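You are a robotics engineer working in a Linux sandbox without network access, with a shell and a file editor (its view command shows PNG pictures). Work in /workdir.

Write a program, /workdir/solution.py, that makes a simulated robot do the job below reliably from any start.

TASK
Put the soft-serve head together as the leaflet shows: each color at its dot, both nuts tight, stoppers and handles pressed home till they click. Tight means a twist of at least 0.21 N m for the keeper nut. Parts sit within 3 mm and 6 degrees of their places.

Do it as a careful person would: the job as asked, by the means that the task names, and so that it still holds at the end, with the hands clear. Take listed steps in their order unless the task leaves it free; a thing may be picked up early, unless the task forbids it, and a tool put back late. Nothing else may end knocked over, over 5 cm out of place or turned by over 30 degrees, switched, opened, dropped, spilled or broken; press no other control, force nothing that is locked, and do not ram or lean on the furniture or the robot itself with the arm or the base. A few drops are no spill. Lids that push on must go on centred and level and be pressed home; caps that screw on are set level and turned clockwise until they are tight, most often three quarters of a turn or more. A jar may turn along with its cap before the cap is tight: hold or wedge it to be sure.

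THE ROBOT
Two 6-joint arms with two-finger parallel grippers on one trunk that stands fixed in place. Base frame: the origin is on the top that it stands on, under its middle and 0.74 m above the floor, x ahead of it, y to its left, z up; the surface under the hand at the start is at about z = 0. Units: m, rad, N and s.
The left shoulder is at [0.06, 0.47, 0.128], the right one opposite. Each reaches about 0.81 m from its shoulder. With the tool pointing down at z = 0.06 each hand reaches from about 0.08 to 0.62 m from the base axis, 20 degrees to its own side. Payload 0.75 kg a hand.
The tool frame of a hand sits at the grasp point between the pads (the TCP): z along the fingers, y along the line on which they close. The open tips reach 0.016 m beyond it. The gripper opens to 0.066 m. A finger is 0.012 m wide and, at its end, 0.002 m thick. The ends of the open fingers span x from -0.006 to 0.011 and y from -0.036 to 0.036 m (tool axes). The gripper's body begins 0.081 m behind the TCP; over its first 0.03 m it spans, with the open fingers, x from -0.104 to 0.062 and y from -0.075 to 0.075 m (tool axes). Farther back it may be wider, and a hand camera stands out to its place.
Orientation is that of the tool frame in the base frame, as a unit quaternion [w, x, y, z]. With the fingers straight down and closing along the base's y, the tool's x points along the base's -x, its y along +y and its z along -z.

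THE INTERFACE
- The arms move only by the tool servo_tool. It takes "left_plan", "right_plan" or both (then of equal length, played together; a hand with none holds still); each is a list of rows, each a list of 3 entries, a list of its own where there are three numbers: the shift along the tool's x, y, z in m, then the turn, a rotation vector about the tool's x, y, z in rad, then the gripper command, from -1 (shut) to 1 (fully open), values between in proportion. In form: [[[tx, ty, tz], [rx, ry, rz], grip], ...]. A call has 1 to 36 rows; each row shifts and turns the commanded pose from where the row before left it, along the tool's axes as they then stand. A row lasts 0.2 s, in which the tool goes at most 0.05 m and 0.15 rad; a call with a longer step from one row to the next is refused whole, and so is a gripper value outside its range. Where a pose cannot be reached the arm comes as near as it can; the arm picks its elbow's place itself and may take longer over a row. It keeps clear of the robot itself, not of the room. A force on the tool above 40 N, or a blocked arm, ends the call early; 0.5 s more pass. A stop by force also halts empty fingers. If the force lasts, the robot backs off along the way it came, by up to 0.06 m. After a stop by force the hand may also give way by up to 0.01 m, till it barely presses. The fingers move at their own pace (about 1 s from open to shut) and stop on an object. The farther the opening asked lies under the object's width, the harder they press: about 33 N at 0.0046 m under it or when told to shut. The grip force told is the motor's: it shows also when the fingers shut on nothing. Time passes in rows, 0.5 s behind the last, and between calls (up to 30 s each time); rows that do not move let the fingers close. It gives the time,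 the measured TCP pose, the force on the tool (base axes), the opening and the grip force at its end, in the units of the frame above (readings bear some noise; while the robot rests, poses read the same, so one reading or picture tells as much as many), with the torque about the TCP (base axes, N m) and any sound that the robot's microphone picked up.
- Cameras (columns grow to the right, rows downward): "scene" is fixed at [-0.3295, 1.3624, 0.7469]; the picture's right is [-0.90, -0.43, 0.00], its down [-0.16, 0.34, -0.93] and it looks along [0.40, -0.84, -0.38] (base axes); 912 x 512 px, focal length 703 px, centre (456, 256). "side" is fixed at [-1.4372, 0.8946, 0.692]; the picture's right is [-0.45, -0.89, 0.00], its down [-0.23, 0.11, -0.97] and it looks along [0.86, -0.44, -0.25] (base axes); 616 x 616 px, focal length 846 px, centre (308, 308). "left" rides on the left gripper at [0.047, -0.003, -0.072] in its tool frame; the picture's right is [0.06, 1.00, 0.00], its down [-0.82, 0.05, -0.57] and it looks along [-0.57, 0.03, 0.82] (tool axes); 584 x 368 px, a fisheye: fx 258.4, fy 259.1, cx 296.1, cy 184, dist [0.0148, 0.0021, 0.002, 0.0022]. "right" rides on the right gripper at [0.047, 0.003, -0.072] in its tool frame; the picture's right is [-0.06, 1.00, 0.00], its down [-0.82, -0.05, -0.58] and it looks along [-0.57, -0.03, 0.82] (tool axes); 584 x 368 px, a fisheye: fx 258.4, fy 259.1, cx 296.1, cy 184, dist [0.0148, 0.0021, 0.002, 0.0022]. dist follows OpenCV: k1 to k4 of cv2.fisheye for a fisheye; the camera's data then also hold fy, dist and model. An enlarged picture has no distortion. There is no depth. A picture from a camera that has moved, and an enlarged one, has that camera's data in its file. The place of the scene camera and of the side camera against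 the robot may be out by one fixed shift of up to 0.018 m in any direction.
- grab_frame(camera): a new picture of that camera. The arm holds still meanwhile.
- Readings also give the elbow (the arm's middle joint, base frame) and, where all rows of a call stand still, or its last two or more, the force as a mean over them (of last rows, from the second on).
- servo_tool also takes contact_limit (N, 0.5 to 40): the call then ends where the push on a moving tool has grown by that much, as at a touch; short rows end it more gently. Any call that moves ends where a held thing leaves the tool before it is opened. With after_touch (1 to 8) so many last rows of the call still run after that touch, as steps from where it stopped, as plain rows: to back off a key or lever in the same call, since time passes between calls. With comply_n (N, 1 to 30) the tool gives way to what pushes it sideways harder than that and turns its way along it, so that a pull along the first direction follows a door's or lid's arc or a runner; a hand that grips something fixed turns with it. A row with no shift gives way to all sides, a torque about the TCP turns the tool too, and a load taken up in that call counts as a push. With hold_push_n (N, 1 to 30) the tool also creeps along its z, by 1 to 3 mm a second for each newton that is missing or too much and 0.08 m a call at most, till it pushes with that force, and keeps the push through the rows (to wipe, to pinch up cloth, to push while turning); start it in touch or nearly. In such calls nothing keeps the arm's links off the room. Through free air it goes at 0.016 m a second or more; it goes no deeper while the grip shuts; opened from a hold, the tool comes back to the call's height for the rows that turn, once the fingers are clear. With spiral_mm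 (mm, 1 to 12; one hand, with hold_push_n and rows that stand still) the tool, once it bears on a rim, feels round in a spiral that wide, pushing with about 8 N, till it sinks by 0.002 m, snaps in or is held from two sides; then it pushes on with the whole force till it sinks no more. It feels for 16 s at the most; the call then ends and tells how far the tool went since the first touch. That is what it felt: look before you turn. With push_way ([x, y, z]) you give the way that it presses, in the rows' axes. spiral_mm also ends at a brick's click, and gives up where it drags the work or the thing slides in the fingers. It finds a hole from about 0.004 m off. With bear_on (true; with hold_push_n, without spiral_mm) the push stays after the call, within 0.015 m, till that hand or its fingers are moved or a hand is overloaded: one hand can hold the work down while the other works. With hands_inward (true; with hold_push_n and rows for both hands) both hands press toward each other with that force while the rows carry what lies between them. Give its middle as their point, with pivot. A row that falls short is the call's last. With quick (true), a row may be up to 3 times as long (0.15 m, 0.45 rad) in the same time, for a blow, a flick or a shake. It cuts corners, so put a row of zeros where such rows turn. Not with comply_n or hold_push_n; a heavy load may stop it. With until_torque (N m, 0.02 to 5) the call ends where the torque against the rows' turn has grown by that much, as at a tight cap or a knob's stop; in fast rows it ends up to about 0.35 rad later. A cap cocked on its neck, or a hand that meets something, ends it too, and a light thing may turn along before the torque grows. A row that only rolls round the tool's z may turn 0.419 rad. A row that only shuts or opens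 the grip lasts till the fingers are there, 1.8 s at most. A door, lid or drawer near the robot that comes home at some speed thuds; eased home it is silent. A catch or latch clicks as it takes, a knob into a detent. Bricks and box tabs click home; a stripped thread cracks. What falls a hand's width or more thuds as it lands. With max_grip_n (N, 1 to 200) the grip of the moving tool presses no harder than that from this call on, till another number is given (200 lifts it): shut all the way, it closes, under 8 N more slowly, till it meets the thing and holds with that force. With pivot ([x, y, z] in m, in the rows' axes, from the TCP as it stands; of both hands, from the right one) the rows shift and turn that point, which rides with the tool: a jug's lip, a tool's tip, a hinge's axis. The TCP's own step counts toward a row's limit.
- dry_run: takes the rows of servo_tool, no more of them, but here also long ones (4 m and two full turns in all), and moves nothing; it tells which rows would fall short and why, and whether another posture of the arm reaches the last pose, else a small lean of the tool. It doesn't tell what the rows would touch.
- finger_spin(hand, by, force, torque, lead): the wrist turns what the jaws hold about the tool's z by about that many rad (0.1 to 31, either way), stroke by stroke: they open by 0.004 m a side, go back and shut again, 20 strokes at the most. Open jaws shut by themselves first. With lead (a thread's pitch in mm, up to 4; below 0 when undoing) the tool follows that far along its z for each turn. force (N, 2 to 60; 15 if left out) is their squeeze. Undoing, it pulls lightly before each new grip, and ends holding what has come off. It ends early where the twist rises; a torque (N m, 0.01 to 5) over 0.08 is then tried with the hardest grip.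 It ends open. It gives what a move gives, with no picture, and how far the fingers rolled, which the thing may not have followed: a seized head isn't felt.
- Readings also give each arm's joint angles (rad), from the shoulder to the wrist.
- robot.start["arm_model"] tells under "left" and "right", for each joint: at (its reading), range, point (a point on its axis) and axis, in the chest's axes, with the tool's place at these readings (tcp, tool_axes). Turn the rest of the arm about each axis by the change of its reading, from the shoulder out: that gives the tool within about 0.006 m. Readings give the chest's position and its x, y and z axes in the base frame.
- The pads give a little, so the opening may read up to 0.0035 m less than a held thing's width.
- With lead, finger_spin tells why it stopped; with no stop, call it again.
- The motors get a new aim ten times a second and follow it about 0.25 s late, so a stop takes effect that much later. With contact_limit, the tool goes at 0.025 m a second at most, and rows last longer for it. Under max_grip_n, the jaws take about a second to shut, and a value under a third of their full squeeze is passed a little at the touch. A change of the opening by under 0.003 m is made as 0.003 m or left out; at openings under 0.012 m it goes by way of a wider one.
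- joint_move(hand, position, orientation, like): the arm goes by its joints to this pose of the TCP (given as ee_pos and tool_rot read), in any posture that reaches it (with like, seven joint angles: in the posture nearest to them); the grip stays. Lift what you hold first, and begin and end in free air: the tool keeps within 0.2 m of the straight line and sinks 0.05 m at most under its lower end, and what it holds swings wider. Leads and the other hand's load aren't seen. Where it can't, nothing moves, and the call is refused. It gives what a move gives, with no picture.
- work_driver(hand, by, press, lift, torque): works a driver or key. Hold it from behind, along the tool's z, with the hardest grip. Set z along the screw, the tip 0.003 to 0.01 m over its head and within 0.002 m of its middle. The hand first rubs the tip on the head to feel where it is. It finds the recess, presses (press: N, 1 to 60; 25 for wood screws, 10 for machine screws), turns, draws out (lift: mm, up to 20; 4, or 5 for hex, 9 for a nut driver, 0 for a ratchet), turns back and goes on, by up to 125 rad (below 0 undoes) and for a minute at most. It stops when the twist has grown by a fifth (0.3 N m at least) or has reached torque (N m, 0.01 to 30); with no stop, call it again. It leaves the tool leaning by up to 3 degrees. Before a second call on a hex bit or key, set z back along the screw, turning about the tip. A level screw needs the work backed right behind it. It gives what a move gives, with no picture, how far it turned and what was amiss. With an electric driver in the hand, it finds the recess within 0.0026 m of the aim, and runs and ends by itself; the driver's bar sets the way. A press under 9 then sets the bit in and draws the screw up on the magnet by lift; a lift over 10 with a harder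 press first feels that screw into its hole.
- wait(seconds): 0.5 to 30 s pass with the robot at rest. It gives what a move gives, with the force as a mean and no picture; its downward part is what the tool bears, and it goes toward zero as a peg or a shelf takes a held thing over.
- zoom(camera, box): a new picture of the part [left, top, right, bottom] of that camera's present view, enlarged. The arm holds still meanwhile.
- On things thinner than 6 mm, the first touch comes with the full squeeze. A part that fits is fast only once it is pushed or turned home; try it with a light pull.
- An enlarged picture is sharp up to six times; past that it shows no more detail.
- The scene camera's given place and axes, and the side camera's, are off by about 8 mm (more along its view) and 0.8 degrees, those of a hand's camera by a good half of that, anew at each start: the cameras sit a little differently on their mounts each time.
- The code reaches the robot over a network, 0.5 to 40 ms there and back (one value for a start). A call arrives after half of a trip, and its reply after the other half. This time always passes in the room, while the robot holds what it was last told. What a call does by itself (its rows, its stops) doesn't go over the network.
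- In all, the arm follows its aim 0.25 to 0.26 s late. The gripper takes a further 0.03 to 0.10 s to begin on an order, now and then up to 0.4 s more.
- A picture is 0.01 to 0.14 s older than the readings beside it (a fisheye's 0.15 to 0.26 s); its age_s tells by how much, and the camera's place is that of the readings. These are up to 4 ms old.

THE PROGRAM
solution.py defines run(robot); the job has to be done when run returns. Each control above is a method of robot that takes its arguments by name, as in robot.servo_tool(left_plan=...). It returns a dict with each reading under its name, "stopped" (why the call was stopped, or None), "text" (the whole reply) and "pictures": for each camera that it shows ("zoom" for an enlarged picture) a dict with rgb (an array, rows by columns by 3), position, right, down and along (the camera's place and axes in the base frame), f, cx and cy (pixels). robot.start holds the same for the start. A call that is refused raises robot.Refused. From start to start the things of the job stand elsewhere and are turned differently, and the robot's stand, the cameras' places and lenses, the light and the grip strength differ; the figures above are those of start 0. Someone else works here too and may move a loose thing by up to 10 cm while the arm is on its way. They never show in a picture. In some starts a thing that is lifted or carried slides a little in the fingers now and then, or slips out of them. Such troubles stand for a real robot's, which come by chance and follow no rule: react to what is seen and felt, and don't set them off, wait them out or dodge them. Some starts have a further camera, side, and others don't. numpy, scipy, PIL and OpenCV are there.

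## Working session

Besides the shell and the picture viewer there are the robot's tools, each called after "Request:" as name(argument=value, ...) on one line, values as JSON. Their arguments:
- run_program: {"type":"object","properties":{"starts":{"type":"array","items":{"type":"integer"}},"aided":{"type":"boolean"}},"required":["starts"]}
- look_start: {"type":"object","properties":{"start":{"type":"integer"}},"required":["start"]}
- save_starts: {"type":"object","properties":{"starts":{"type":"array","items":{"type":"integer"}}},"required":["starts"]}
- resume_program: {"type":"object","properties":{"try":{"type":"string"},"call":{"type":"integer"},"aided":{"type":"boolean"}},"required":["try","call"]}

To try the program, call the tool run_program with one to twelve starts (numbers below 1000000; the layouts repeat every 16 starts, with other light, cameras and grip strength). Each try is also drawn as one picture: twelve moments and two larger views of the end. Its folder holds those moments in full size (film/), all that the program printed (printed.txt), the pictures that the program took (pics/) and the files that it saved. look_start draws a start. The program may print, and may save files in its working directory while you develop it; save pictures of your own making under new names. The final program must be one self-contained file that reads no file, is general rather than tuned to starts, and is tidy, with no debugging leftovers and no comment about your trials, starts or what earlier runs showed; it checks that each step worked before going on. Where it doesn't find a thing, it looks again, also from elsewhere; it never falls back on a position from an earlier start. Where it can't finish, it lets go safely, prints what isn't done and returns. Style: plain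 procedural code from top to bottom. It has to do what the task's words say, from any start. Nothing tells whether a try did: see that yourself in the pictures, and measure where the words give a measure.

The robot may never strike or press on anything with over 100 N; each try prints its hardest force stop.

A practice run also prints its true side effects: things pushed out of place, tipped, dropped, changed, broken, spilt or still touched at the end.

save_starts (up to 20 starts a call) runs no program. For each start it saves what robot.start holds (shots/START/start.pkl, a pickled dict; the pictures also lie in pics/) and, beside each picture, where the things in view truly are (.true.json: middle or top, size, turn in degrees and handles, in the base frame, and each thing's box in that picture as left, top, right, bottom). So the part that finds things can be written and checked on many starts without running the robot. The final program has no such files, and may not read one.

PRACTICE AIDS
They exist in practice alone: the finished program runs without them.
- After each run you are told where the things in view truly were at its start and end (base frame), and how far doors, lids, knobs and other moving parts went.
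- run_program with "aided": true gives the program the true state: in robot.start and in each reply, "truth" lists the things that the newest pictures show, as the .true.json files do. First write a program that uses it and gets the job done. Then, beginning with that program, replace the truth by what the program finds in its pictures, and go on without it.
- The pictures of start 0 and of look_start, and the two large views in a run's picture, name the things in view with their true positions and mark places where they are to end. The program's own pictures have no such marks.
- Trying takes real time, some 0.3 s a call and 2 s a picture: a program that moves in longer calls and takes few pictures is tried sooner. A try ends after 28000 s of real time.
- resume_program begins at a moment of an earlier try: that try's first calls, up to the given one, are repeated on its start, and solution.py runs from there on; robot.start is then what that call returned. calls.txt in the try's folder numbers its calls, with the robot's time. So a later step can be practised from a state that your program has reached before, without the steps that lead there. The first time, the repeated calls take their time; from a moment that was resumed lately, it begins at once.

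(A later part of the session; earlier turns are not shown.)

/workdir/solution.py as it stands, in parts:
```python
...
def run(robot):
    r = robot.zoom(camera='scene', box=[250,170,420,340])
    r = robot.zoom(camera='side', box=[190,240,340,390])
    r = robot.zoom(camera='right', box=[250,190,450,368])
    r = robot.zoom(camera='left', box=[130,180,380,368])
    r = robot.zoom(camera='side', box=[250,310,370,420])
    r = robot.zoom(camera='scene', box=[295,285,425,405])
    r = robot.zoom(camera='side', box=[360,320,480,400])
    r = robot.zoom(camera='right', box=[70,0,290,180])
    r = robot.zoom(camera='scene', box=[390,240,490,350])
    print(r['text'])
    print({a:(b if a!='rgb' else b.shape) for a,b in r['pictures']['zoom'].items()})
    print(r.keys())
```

View /workdir/runs/002_start0/pics/001_zoom.png

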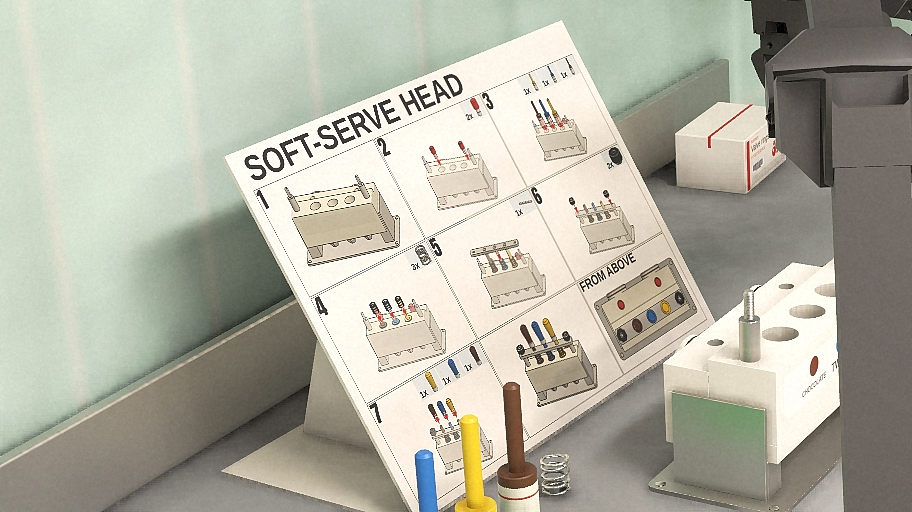

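View /workdir/runs/002_start0/pics/002_zoom.png

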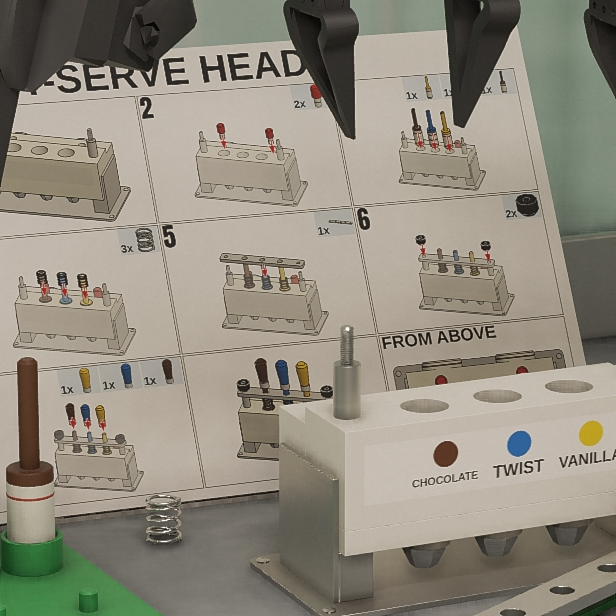

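View /workdir/runs/002_start0/pics/004_zoom.png

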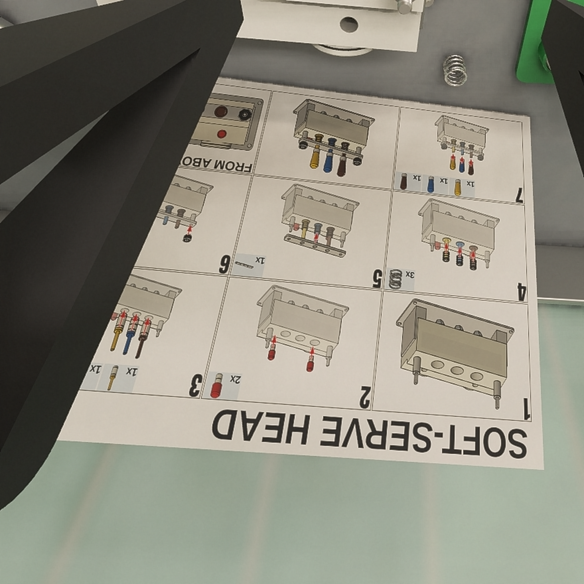

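View /workdir/runs/002_start0/pics/005_zoom.png

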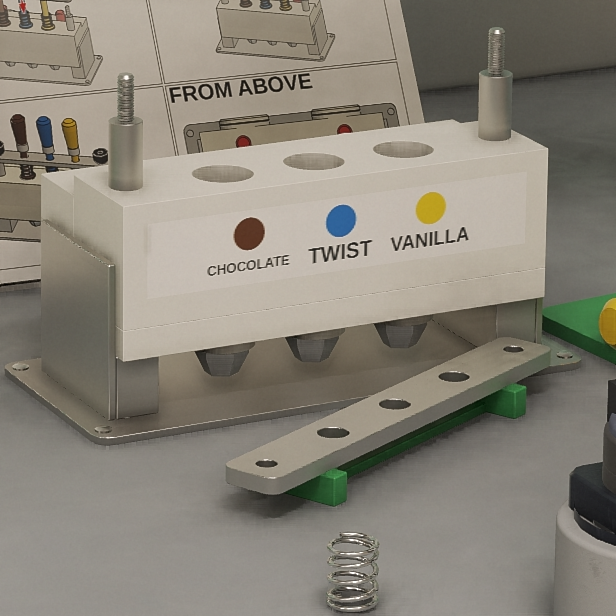

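View /workdir/runs/002_start0/pics/006_zoom.png

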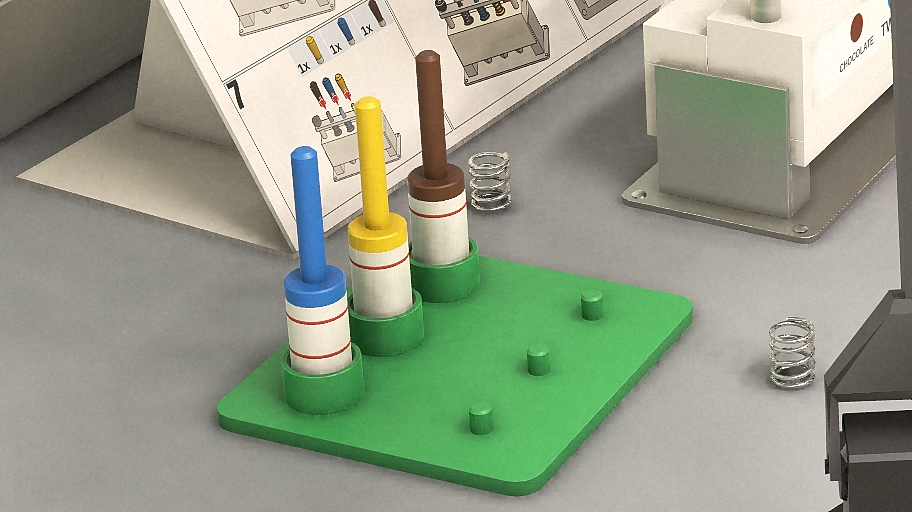

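View /workdir/runs/002_start0/pics/008_zoom.png

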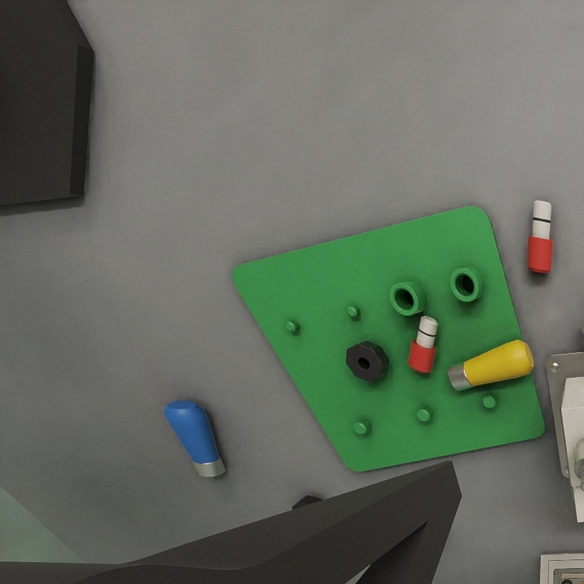

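View /workdir/runs/002_start0/film.png

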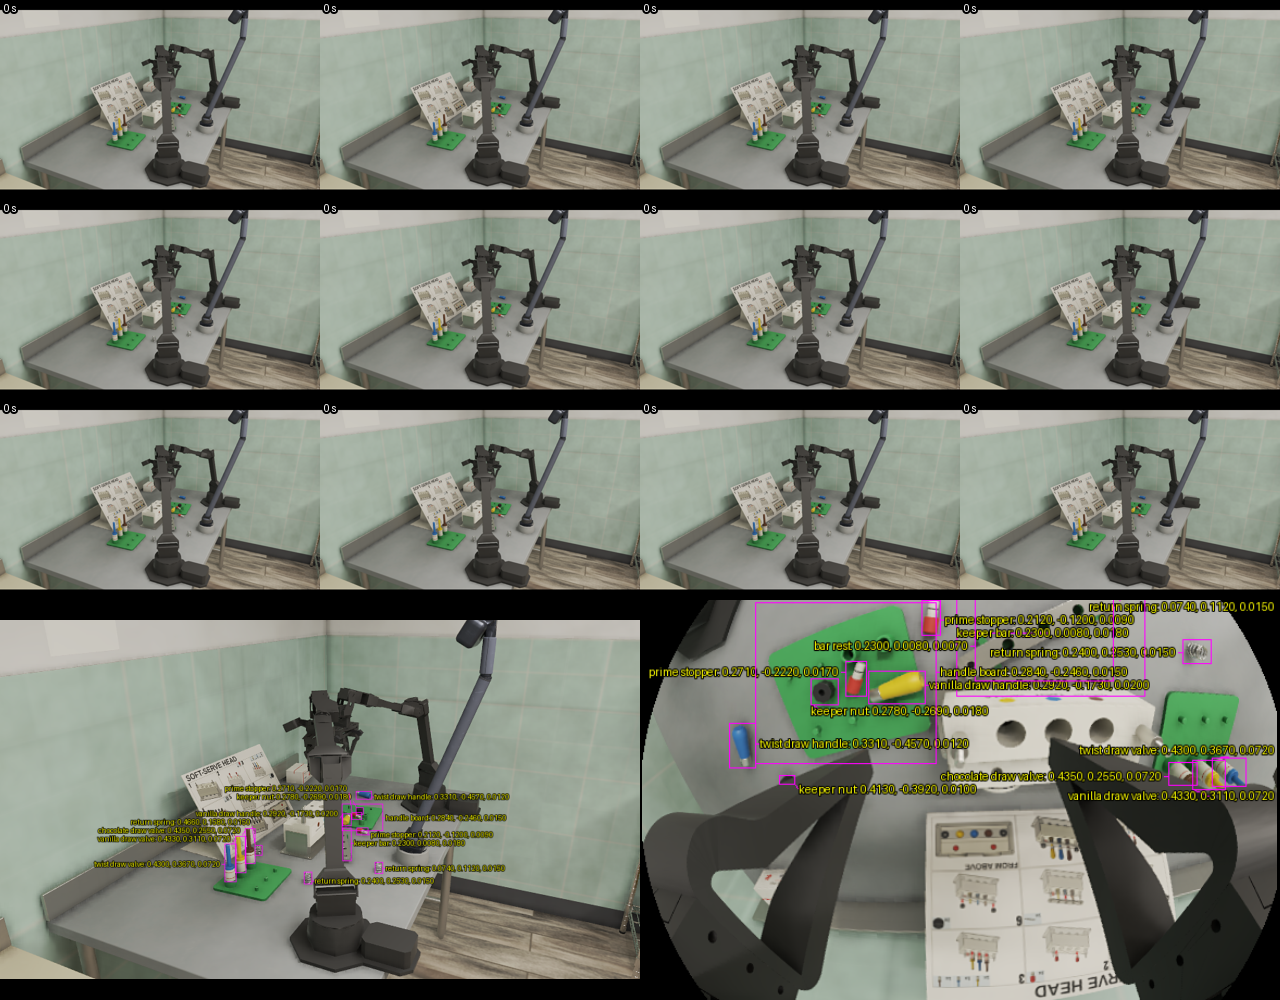

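```bash
cd /workdir; mkdir -p view; python3 - <<'E'
import cv2,numpy as np,json,pickle
for cam,sc in (('right',0.82),('scene',0.52),('left',0.82)):
    ims=[]
    for s in range(16):
        im=cv2.imread(f'shots/{s}/pics/000_{cam}.png')
        im=cv2.resize(im,(480,302 if cam!='scene' else 270),interpolation=cv2.INTER_AREA)
        cv2.putText(im,str(s),(5,25),0,0.8,(0,0,255),2)
        ims.append(im)
    cv2.imwrite(f'view/all_{cam}.png',np.vstack([np.hstack(ims[i*4:i*4+4]) for i in range(4)]))
for s in range(16):
    d=pickle.load(open(f'shots/{s}/start.pkl','rb'))
    p=d['pictures']
    print(s,d['left_ee_pos'],d['right_ee_pos'],d['chest position'],p['scene']['position'],p['scene']['f'],p['scene']['rgb'].shape,p['side']['position'] if 'side' in p else None, p['left']['f'],p['left']['rgb'].shape, d['arm_model']['left']['point'][0])
E
```

```text
0 [0.2734, 0.0935, 0.3062] [0.2705, -0.0993, 0.2858] [0.0001, 0.0, 0.1281] [-0.3295  1.3624  0.7469] 703.4 (512, 912, 3) [-1.4372  0.8946  0.692 ] 258.4 (368, 584, 3) [0.06, 0.47, -0.048]
1 [0.2699, 0.2295, 0.3212] [0.3005, -0.4699, 0.325] [-0.0001, -0.0, 0.128] [-1.0461  0.9784  0.8689] 703.4 (512, 912, 3) [-1.9878  0.5011  1.1963] 258.4 (368, 584, 3) [0.06, 0.47, -0.048]
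2 [0.2894, 0.2042, 0.2871] [0.2796, -0.0739, 0.2857] [-0.0, 0.0001, 0.128] [-0.2816  1.0155  0.9473] 703.4 (512, 912, 3) [-1.3494  0.9477  0.9539] 258.4 (368, 584, 3) [0.06, 0.47, -0.048]
3 [0.2756, 0.0855, 0.2857] [0.2677, -0.1088, 0.2862] [-0.0001, -0.0001, 0.1281] [0.2314 1.3238 0.738 ] 703.4 (512, 912, 3) [-1.9488  0.6182  1.0558] 258.4 (368, 584, 3) [0.06, 0.47, -0.048]
4 [0.3175, 0.1554, 0.2864] [0.3176, -0.1538, 0.2864] [-0.0, 0.0001, 0.1279] [0.4955 0.8702 0.7293] 608.1 (512, 912, 3) [-0.5859  1.8147  0.8727] 258.4 (368, 584, 3) [0.06, 0.47, -0.048]
5 [0.3169, 0.2733, 0.287] [0.3006, -0.4699, 0.325] [-0.0001, -0.0001, 0.1281] [-0.5347  1.0947  1.1737] 703.4 (512, 912, 3) [-1.5781  0.8983  1.1786] 258.4 (368, 584, 3) [0.06, 0.47, -0.048]
6 [0.2959, 0.194, 0.3273] [0.2862, -0.039, 0.2845] [0.0, -0.0001, 0.128] [-2.2129  0.5896  0.661 ] 703.4 (512, 912, 3) [-0.0554  1.3709  0.7094] 258.4 (368, 584, 3) [0.06, 0.47, -0.048]
7 [0.3139, 0.1624, 0.2863] [0.2701, -0.1018, 0.2864] [0.0, -0.0001, 0.128] [-1.6916  0.7825  0.6347] 703.4 (512, 912, 3) [0.4417 0.8249 0.6259] 258.4 (368, 584, 3) [0.06, 0.47, -0.048]
8 [0.2808, 0.0657, 0.2855] [0.283, -0.2116, 0.2872] [0.0001, 0.0002, 0.1281] [-2.0414  0.4767  1.0408] 703.4 (512, 912, 3) [-1.047   0.8483  1.0371] 258.4 (368, 584, 3) [0.06, 0.47, -0.048]
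9 [0.2813, 0.0607, 0.2855] [0.2917, -0.1994, 0.287] [0.0002, 0.0001, 0.1281] [0.3189 1.1995 0.8472] 703.4 (512, 912, 3) [-1.8528  0.5709  1.1504] 258.4 (368, 584, 3) [0.06, 0.47, -0.048]
10 [0.3969, 0.4706, 0.2822] [0.3019, -0.2888, 0.2871] [0.0, 0.0, 0.1279] [-1.5769  0.8425  1.1046] 703.4 (512, 912, 3) [-0.5016  1.3429  1.2073] 258.4 (368, 584, 3) [0.06, 0.47, -0.048]
11 [0.265, 0.1146, 0.2863] [0.3227, -0.1428, 0.2858] [0.0001, -0.0001, 0.1281] [-2.166   0.5186  0.8159] 703.4 (512, 912, 3) [0.0434 1.6553 0.9676] 258.4 (368, 584, 3) [0.06, 0.47, -0.048]
12 [0.2838, 0.0529, 0.2853] [0.3157, -0.2738, 0.2871] [0.0001, 0.0003, 0.1279] [0.417  0.7811 0.6088] 599.9 (512, 912, 3) [-1.6744  0.5778  1.187 ] 258.4 (368, 584, 3) [0.06, 0.47, -0.048]
13 [0.3023, 0.1832, 0.2863] [0.2792, -0.0742, 0.2856] [0.0, 0.0, 0.1279] [-0.076   0.0092  0.6302] 347.3 (512, 912, 3) None 258.4 (368, 584, 3) [0.06, 0.47, -0.048]
14 [0.3201, 0.1488, 0.2861] [0.2765, -0.0826, 0.2856] [-0.0001, 0.0, 0.1281] [-1.6844  0.6613  1.0236] 703.4 (512, 912, 3) [-3.0715  0.5271  1.2403] 258.4 (368, 584, 3) [0.06, 0.47, -0.048]
15 [0.2744, 0.0907, 0.2855] [0.2761, -0.0846, 0.3082] [-0.0001, -0.0001, 0.1282] [-0.0872  0.0074  0.6205] 311.1 (512, 912, 3) [0.4712 0.8416 0.9133] 258.4 (368, 584, 3) [0.06, 0.47, -0.048]
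```

View /workdir/view/all_right.png

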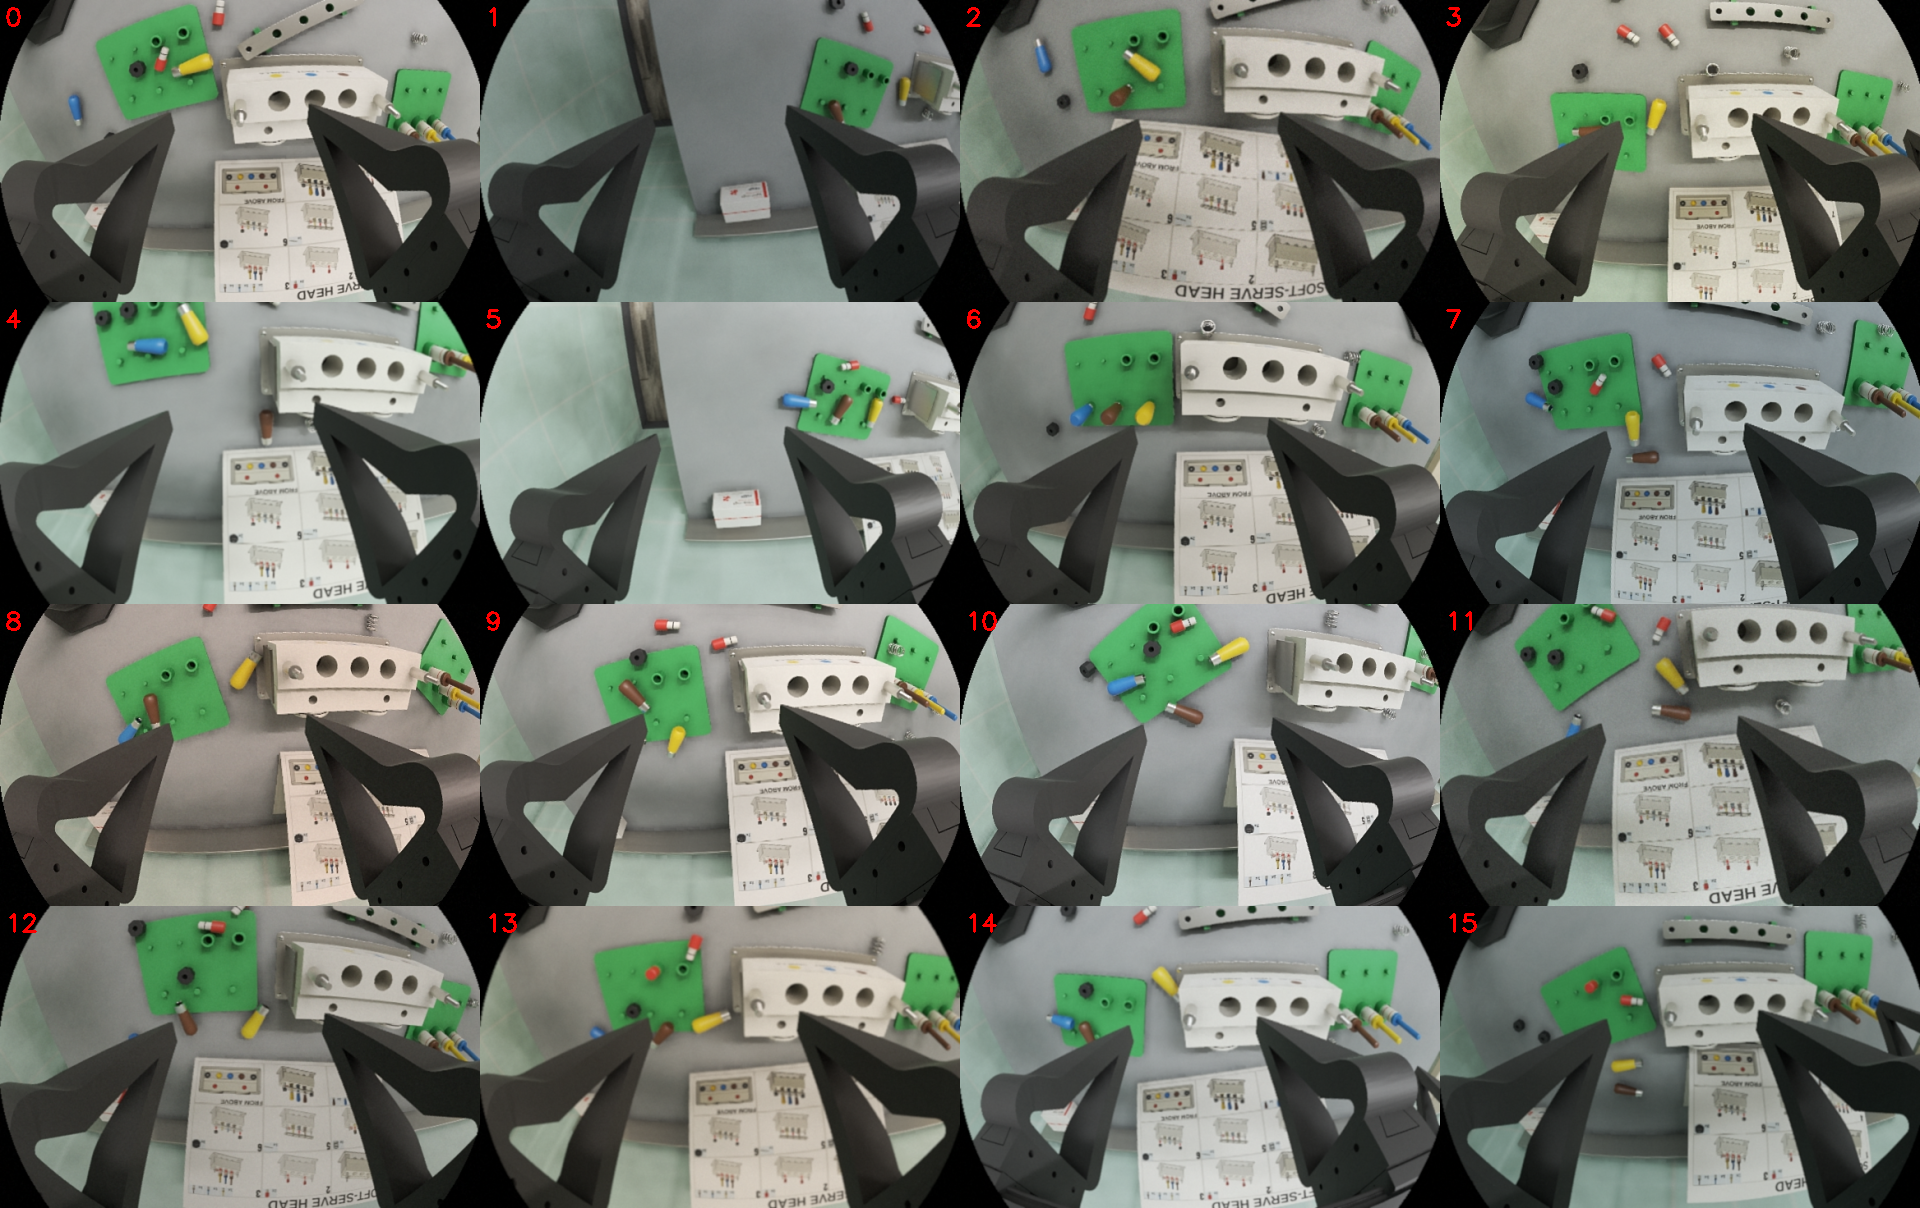

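View /workdir/view/all_scene.png

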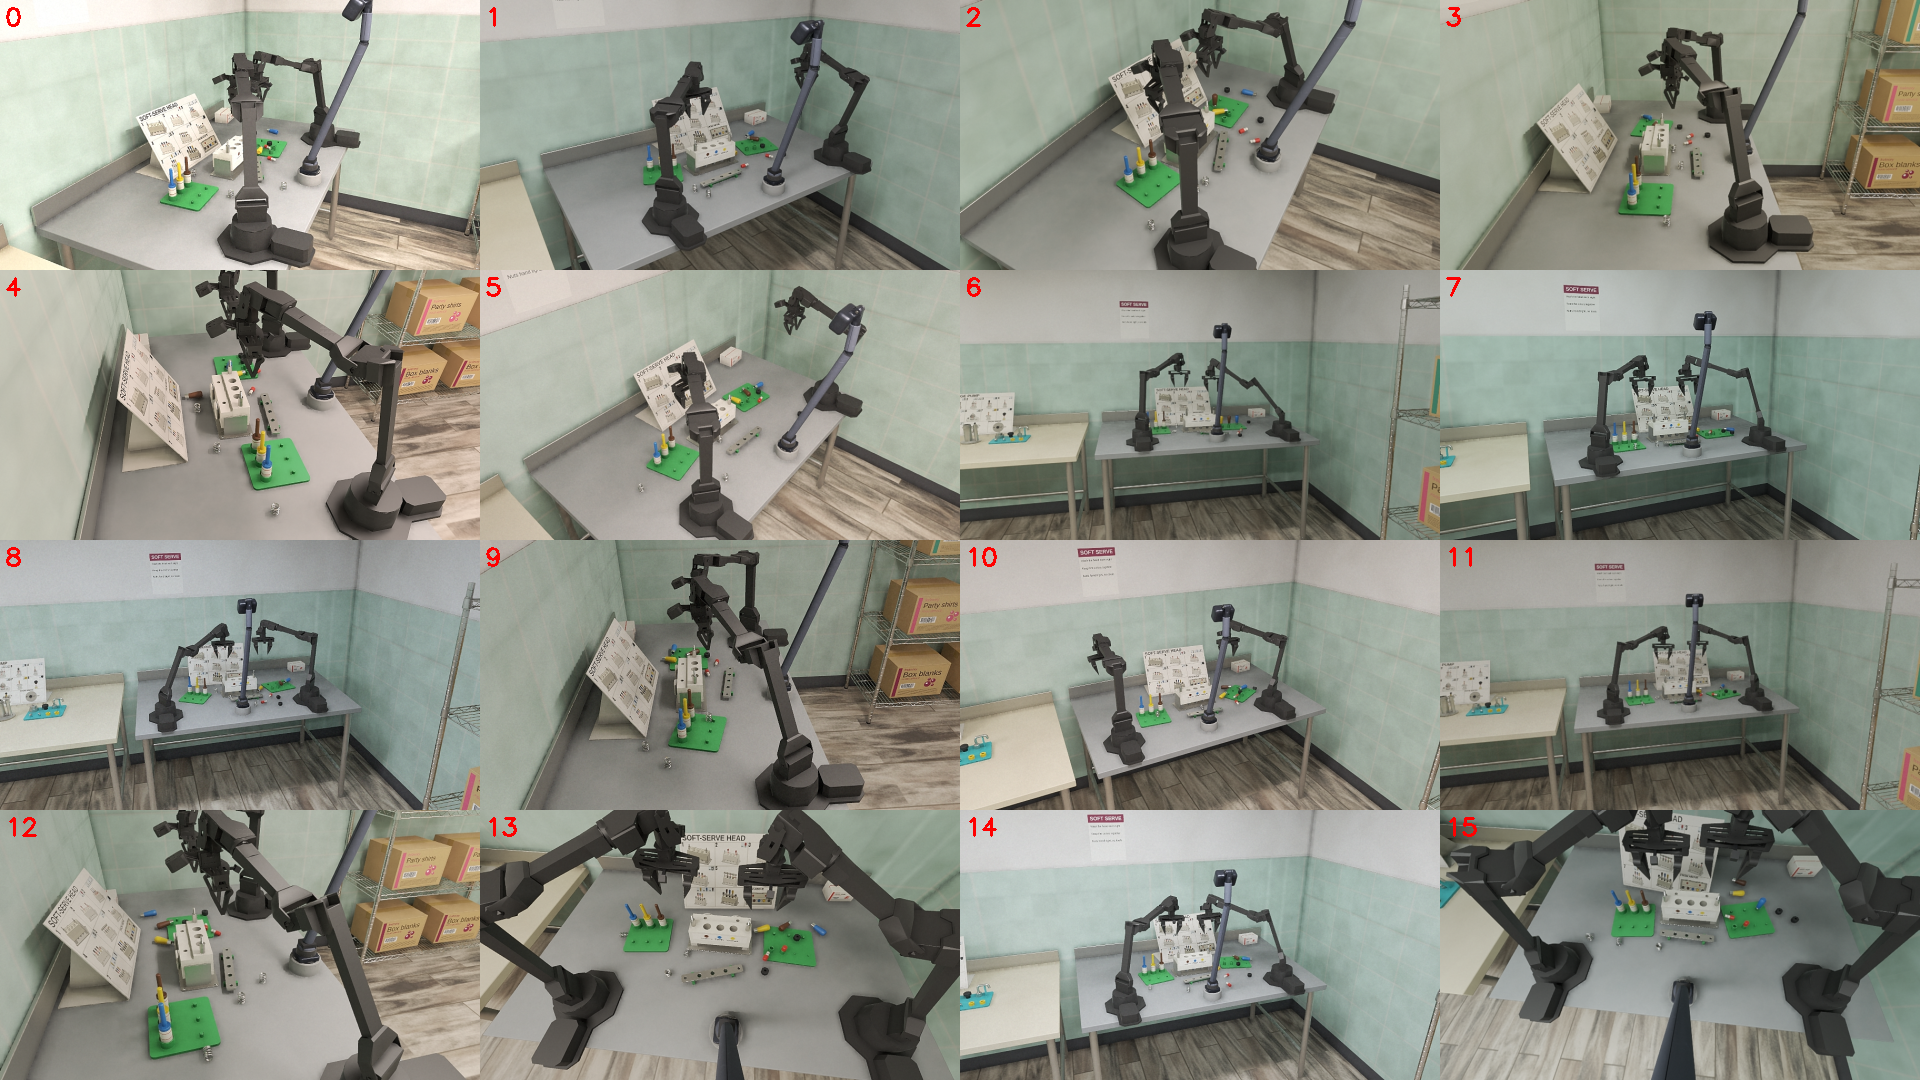

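```bash
cd /workdir; cat > solution.py <<'E'
import numpy as np, time, os
def run(robot):
    print(os.getcwd())
    def show(tag,r,h='right'):
        print(tag, r['time_s'], r[h+'_ee_pos'], r[h+'_tool_rot'], r[h+'_contact_force'], r[h+'_wrist_torque'], r[h+'_joint angles'], r[h+'_width'], r['stopped'], list(r['pictures']), round(time.time()-t0,2))
    t0=time.time()
    Z=[[0,0,0],[0,0,0],1]
    show('start',robot.start)
    print(robot.start.get('truth'))
    r=robot.servo_tool(right_plan=[Z]); show('zero',r); print(r['text']); print(r.keys())
    r=robot.servo_tool(right_plan=[Z]); show('zero',r)
    for ax in range(3):
        for sg in (1,-1):
            for i in range(6):
                d=[0,0,0]; d[ax]=0.002*sg
                r=robot.servo_tool(right_plan=[[d,[0,0,0],1]]); show(f'ax{ax} {sg}',r)
    r=robot.servo_tool(right_plan=[[[0,-0.03,0],[0,0,0],1]]*4); show('big',r)
    r=robot.wait(seconds=1); show('wait',r); print(r['text'])
    r=robot.servo_tool(right_plan=[[[0,0.03,0],[0,0,0],1]]*4); show('back',r)
    r=robot.wait(seconds=1); show('wait',r)
    r=robot.dry_run(right_plan=[[[0,0.5,0],[0,0,0],1]]); print(r)
    r=robot.dry_run(right_plan=[[[0,-0.05,0],[0,0,0],1]]); print(r)
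    r=robot.joint_move(hand='right',position=[0.3,-0.25,0.25],orientation=[0,0,1,0]); show('jm',r); print(r['text'])
    r=robot.grab_frame(camera='right'); print(r['text'], r.keys(), time.time()-t0)
    r=robot.zoom(camera='right',box=[0,0,584,368]); print(r['text'], time.time()-t0)
    r=robot.zoom(camera='right',box=[112,0,480,368]); print(r['text'], time.time()-t0)
    r=robot.zoom(camera='right',box=[112,0,480,20]); print(r['text'], time.time()-t0)
    r=robot.servo_tool(right_plan=[[[0,0,0],[0,0,0],-1]]); show('shut',r)
    r=robot.grab_frame(camera='right')
E
```

```text
(no output)
```

Request:
run_program(starts=[16], aided=true)

```text
start 16: the program ran to its end; ended at 38 s after 51 calls; force stops 0; side effects: none; picture: runs/003_start16/film.png
truly, at the start (base frame, m): chocolate draw valve middle [0.435, 0.255, 0.072], turned -87.0 degrees; return spring middle [0.074, 0.112, 0.015], turned 5.0 degrees; twist draw valve middle [0.43, 0.367, 0.072], turned -87.0 degrees; return spring middle [0.466, 0.158, 0.015], turned -120.0 degrees; vanilla draw valve middle [0.433, 0.311, 0.072], turned -87.0 degrees; return spring middle [0.24, 0.253, 0.015], turned -50.0 degrees; keeper bar middle [0.23, 0.008, 0.018], turned -63.0 degrees; chocolate draw handle middle [0.447, -0.299, 0.012], turned -32.0 degrees; twist draw handle middle [0.331, -0.457, 0.012], turned -95.0 degrees; vanilla draw handle middle [0.292, -0.173, 0.02], turned 0.0 degrees; prime stopper middle [0.212, -0.12, 0.009], turned -102.0 degrees; keeper nut middle [0.278, -0.269, 0.018], turned 151.0 degrees; prime stopper middle [0.271, -0.222, 0.017], turned 59.0 degrees; keeper nut middle [0.413, -0.392, 0.01], turned 25.0 degrees; bar rest middle [0.23,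 0.008, 0.007], turned -63.0 degrees; handle board middle [0.284, -0.246, 0.015], turned -84.0 degrees
truly, at the end (base frame, m): chocolate draw valve middle [0.435, 0.255, 0.072], turned -87.0 degrees; return spring middle [0.074, 0.112, 0.015], turned 5.0 degrees; twist draw valve middle [0.43, 0.367, 0.072], turned -87.0 degrees; return spring middle [0.466, 0.158, 0.015], turned -120.0 degrees; vanilla draw valve middle [0.433, 0.311, 0.072], turned -87.0 degrees; return spring middle [0.24, 0.253, 0.015], turned -50.0 degrees; keeper bar middle [0.23, 0.008, 0.018], turned -63.0 degrees; chocolate draw handle middle [0.447, -0.299, 0.012], turned -32.0 degrees; twist draw handle middle [0.331, -0.457, 0.012], turned -95.0 degrees; vanilla draw handle middle [0.292, -0.173, 0.02], turned 0.0 degrees; prime stopper middle [0.212, -0.12, 0.009], turned -102.0 degrees; keeper nut middle [0.278, -0.269, 0.018], turned 151.0 degrees; prime stopper middle [0.271, -0.222, 0.017], turned 59.0 degrees; keeper nut middle [0.413, -0.392, 0.01], turned 25.0 degrees; handle board middle [0.284, -0.246, 0.015], turned -84.0 degrees; valve board middle [0.391, 0.309, 0.014], turned -87.0 degrees
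wist draw handle', 'centre': [0.331, -0.457, 0.012], 'size': [0.026, 0.026, 0.067], 'yaw': -95.0, 'tilt': 87, 'foot_top_z': [-0.006, 0.029]}, {'name': 'vanilla draw handle', 'centre': [0.292, -0.173, 0.02], 'size': [0.026, 0.026, 0.067], 'yaw': 0.0, 'tilt': 87, 'foot_top_z': [0.002, 0.037]}, {'name': 'prime stopper', 'centre': [0.212, -0.12, 0.009], 'size': [0.018, 0.018, 0.04], 'yaw': -102.0, 'tilt': 90, 'foot_top_z': [0.0, 0.018]}, {'name': 'keeper nut', 'centre': [0.278, -0.269, 0.018], 'size': [0.028, 0.028, 0.02], 'yaw': 151.0, 'tilt': 0, 'foot_top_z': [0.008, 0.028]}, {'name': 'prime stopper', 'centre': [0.271, -0.222, 0.017], 'size': [0.018, 0.018, 0.04], 'yaw': 59.0, 'tilt': 90, 'foot_top_z': [0.006, 0.028]}, {'name': 'keeper nut', 'centre': [0.413, -0.392, 0.01], 'size': [0.028, 0.028, 0.02], 'yaw': 25.0, 'tilt': 0, 'foot_top_z': [0.0, 0.02]}, {'name': 'bar rest', 'centre': [0.23, 0.008, 0.007], 'size': [0.154, 0.044, 0.014], 'yaw': -63.0, 'tilt': 0, 'foot_top_z': [0.0, 0.014]}, {'name': 'handle board', 'centre': [0.284, -0.246, 0.015], 'size': [0.2, 0.17, 0.029], 'yaw': -84.0, 'tilt': 0, 'foot_top_z': [0.0, 0.029]}], 'pictures': {}}
jm 36.5 [0.3006, -0.2472, 0.2429] [-0.011, 0.0, 1.0, -0.009] [1.8, 2.8, 0.9] [0.0, 0.07, 0.03] [0.745, -0.087, 0.0, 1.623, 0.002, 1.632, 0.745] 0.066 None [] 23.83
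time_s: 36.5
left_ee_pos: [0.3156, 0.1596, 0.2871]
left_tool_rot: [-0.003, 0.002, 1.0, 0.005]
left_contact_force: [-0.2, 0.8, 1.0]
left_wrist_torque: [-0.01, -0.01, -0.01]
left_width: 0.066
left_gripper_force: 0.1
left_joint angles: [0.883, 0.187, 0.0, 1.133, -0.002, 1.836, 0.878]
left_elbow: [0.1321, 0.382, 0.412]
right_ee_pos: [0.3006, -0.2472, 0.2429]
right_tool_rot: [-0.011, 0.0, 1.0, -0.009]
right_contact_force: [1.8, 2.8, 0.9]
right_wrist_torque: [0.0, 0.07, 0.03]
right_width: 0.066
right_gripper_force: 0.1
right_joint angles: [0.745, -0.087, 0.0, 1.623, 0.002, 1.632, 0.745]
right_elbow: [0.0841, -0.4471, 0.4319]
chest position: [-0.0001, 0.0, 0.1279]
chest axes: [[1.0, 0.0, 0.0], [0.0, 1.0, 0.0], [0.0, 0.0, 1.0]]
taken dict_keys(['stopped', 'text', 'taken', 'truth', 'pictures']) 24.540982246398926
0.53 times; it has an f, cx and cy of its own 25.094383239746094
1.06 times; it has an f, cx and cy of its own 25.63476014137268
1.06 times; it has an f, cx and cy of its own 26.1607723236084
shut 38.2 [0.2999, -0.2484, 0.2428] [-0.01, -0.002, 1.0, -0.007] [2.7, 1.6, 2.0] [-0.08, 0.04, -0.01] [0.744, -0.093, 0.0, 1.628, 0.003, 1.63, 0.74] 0.0 None [] 26.98
```

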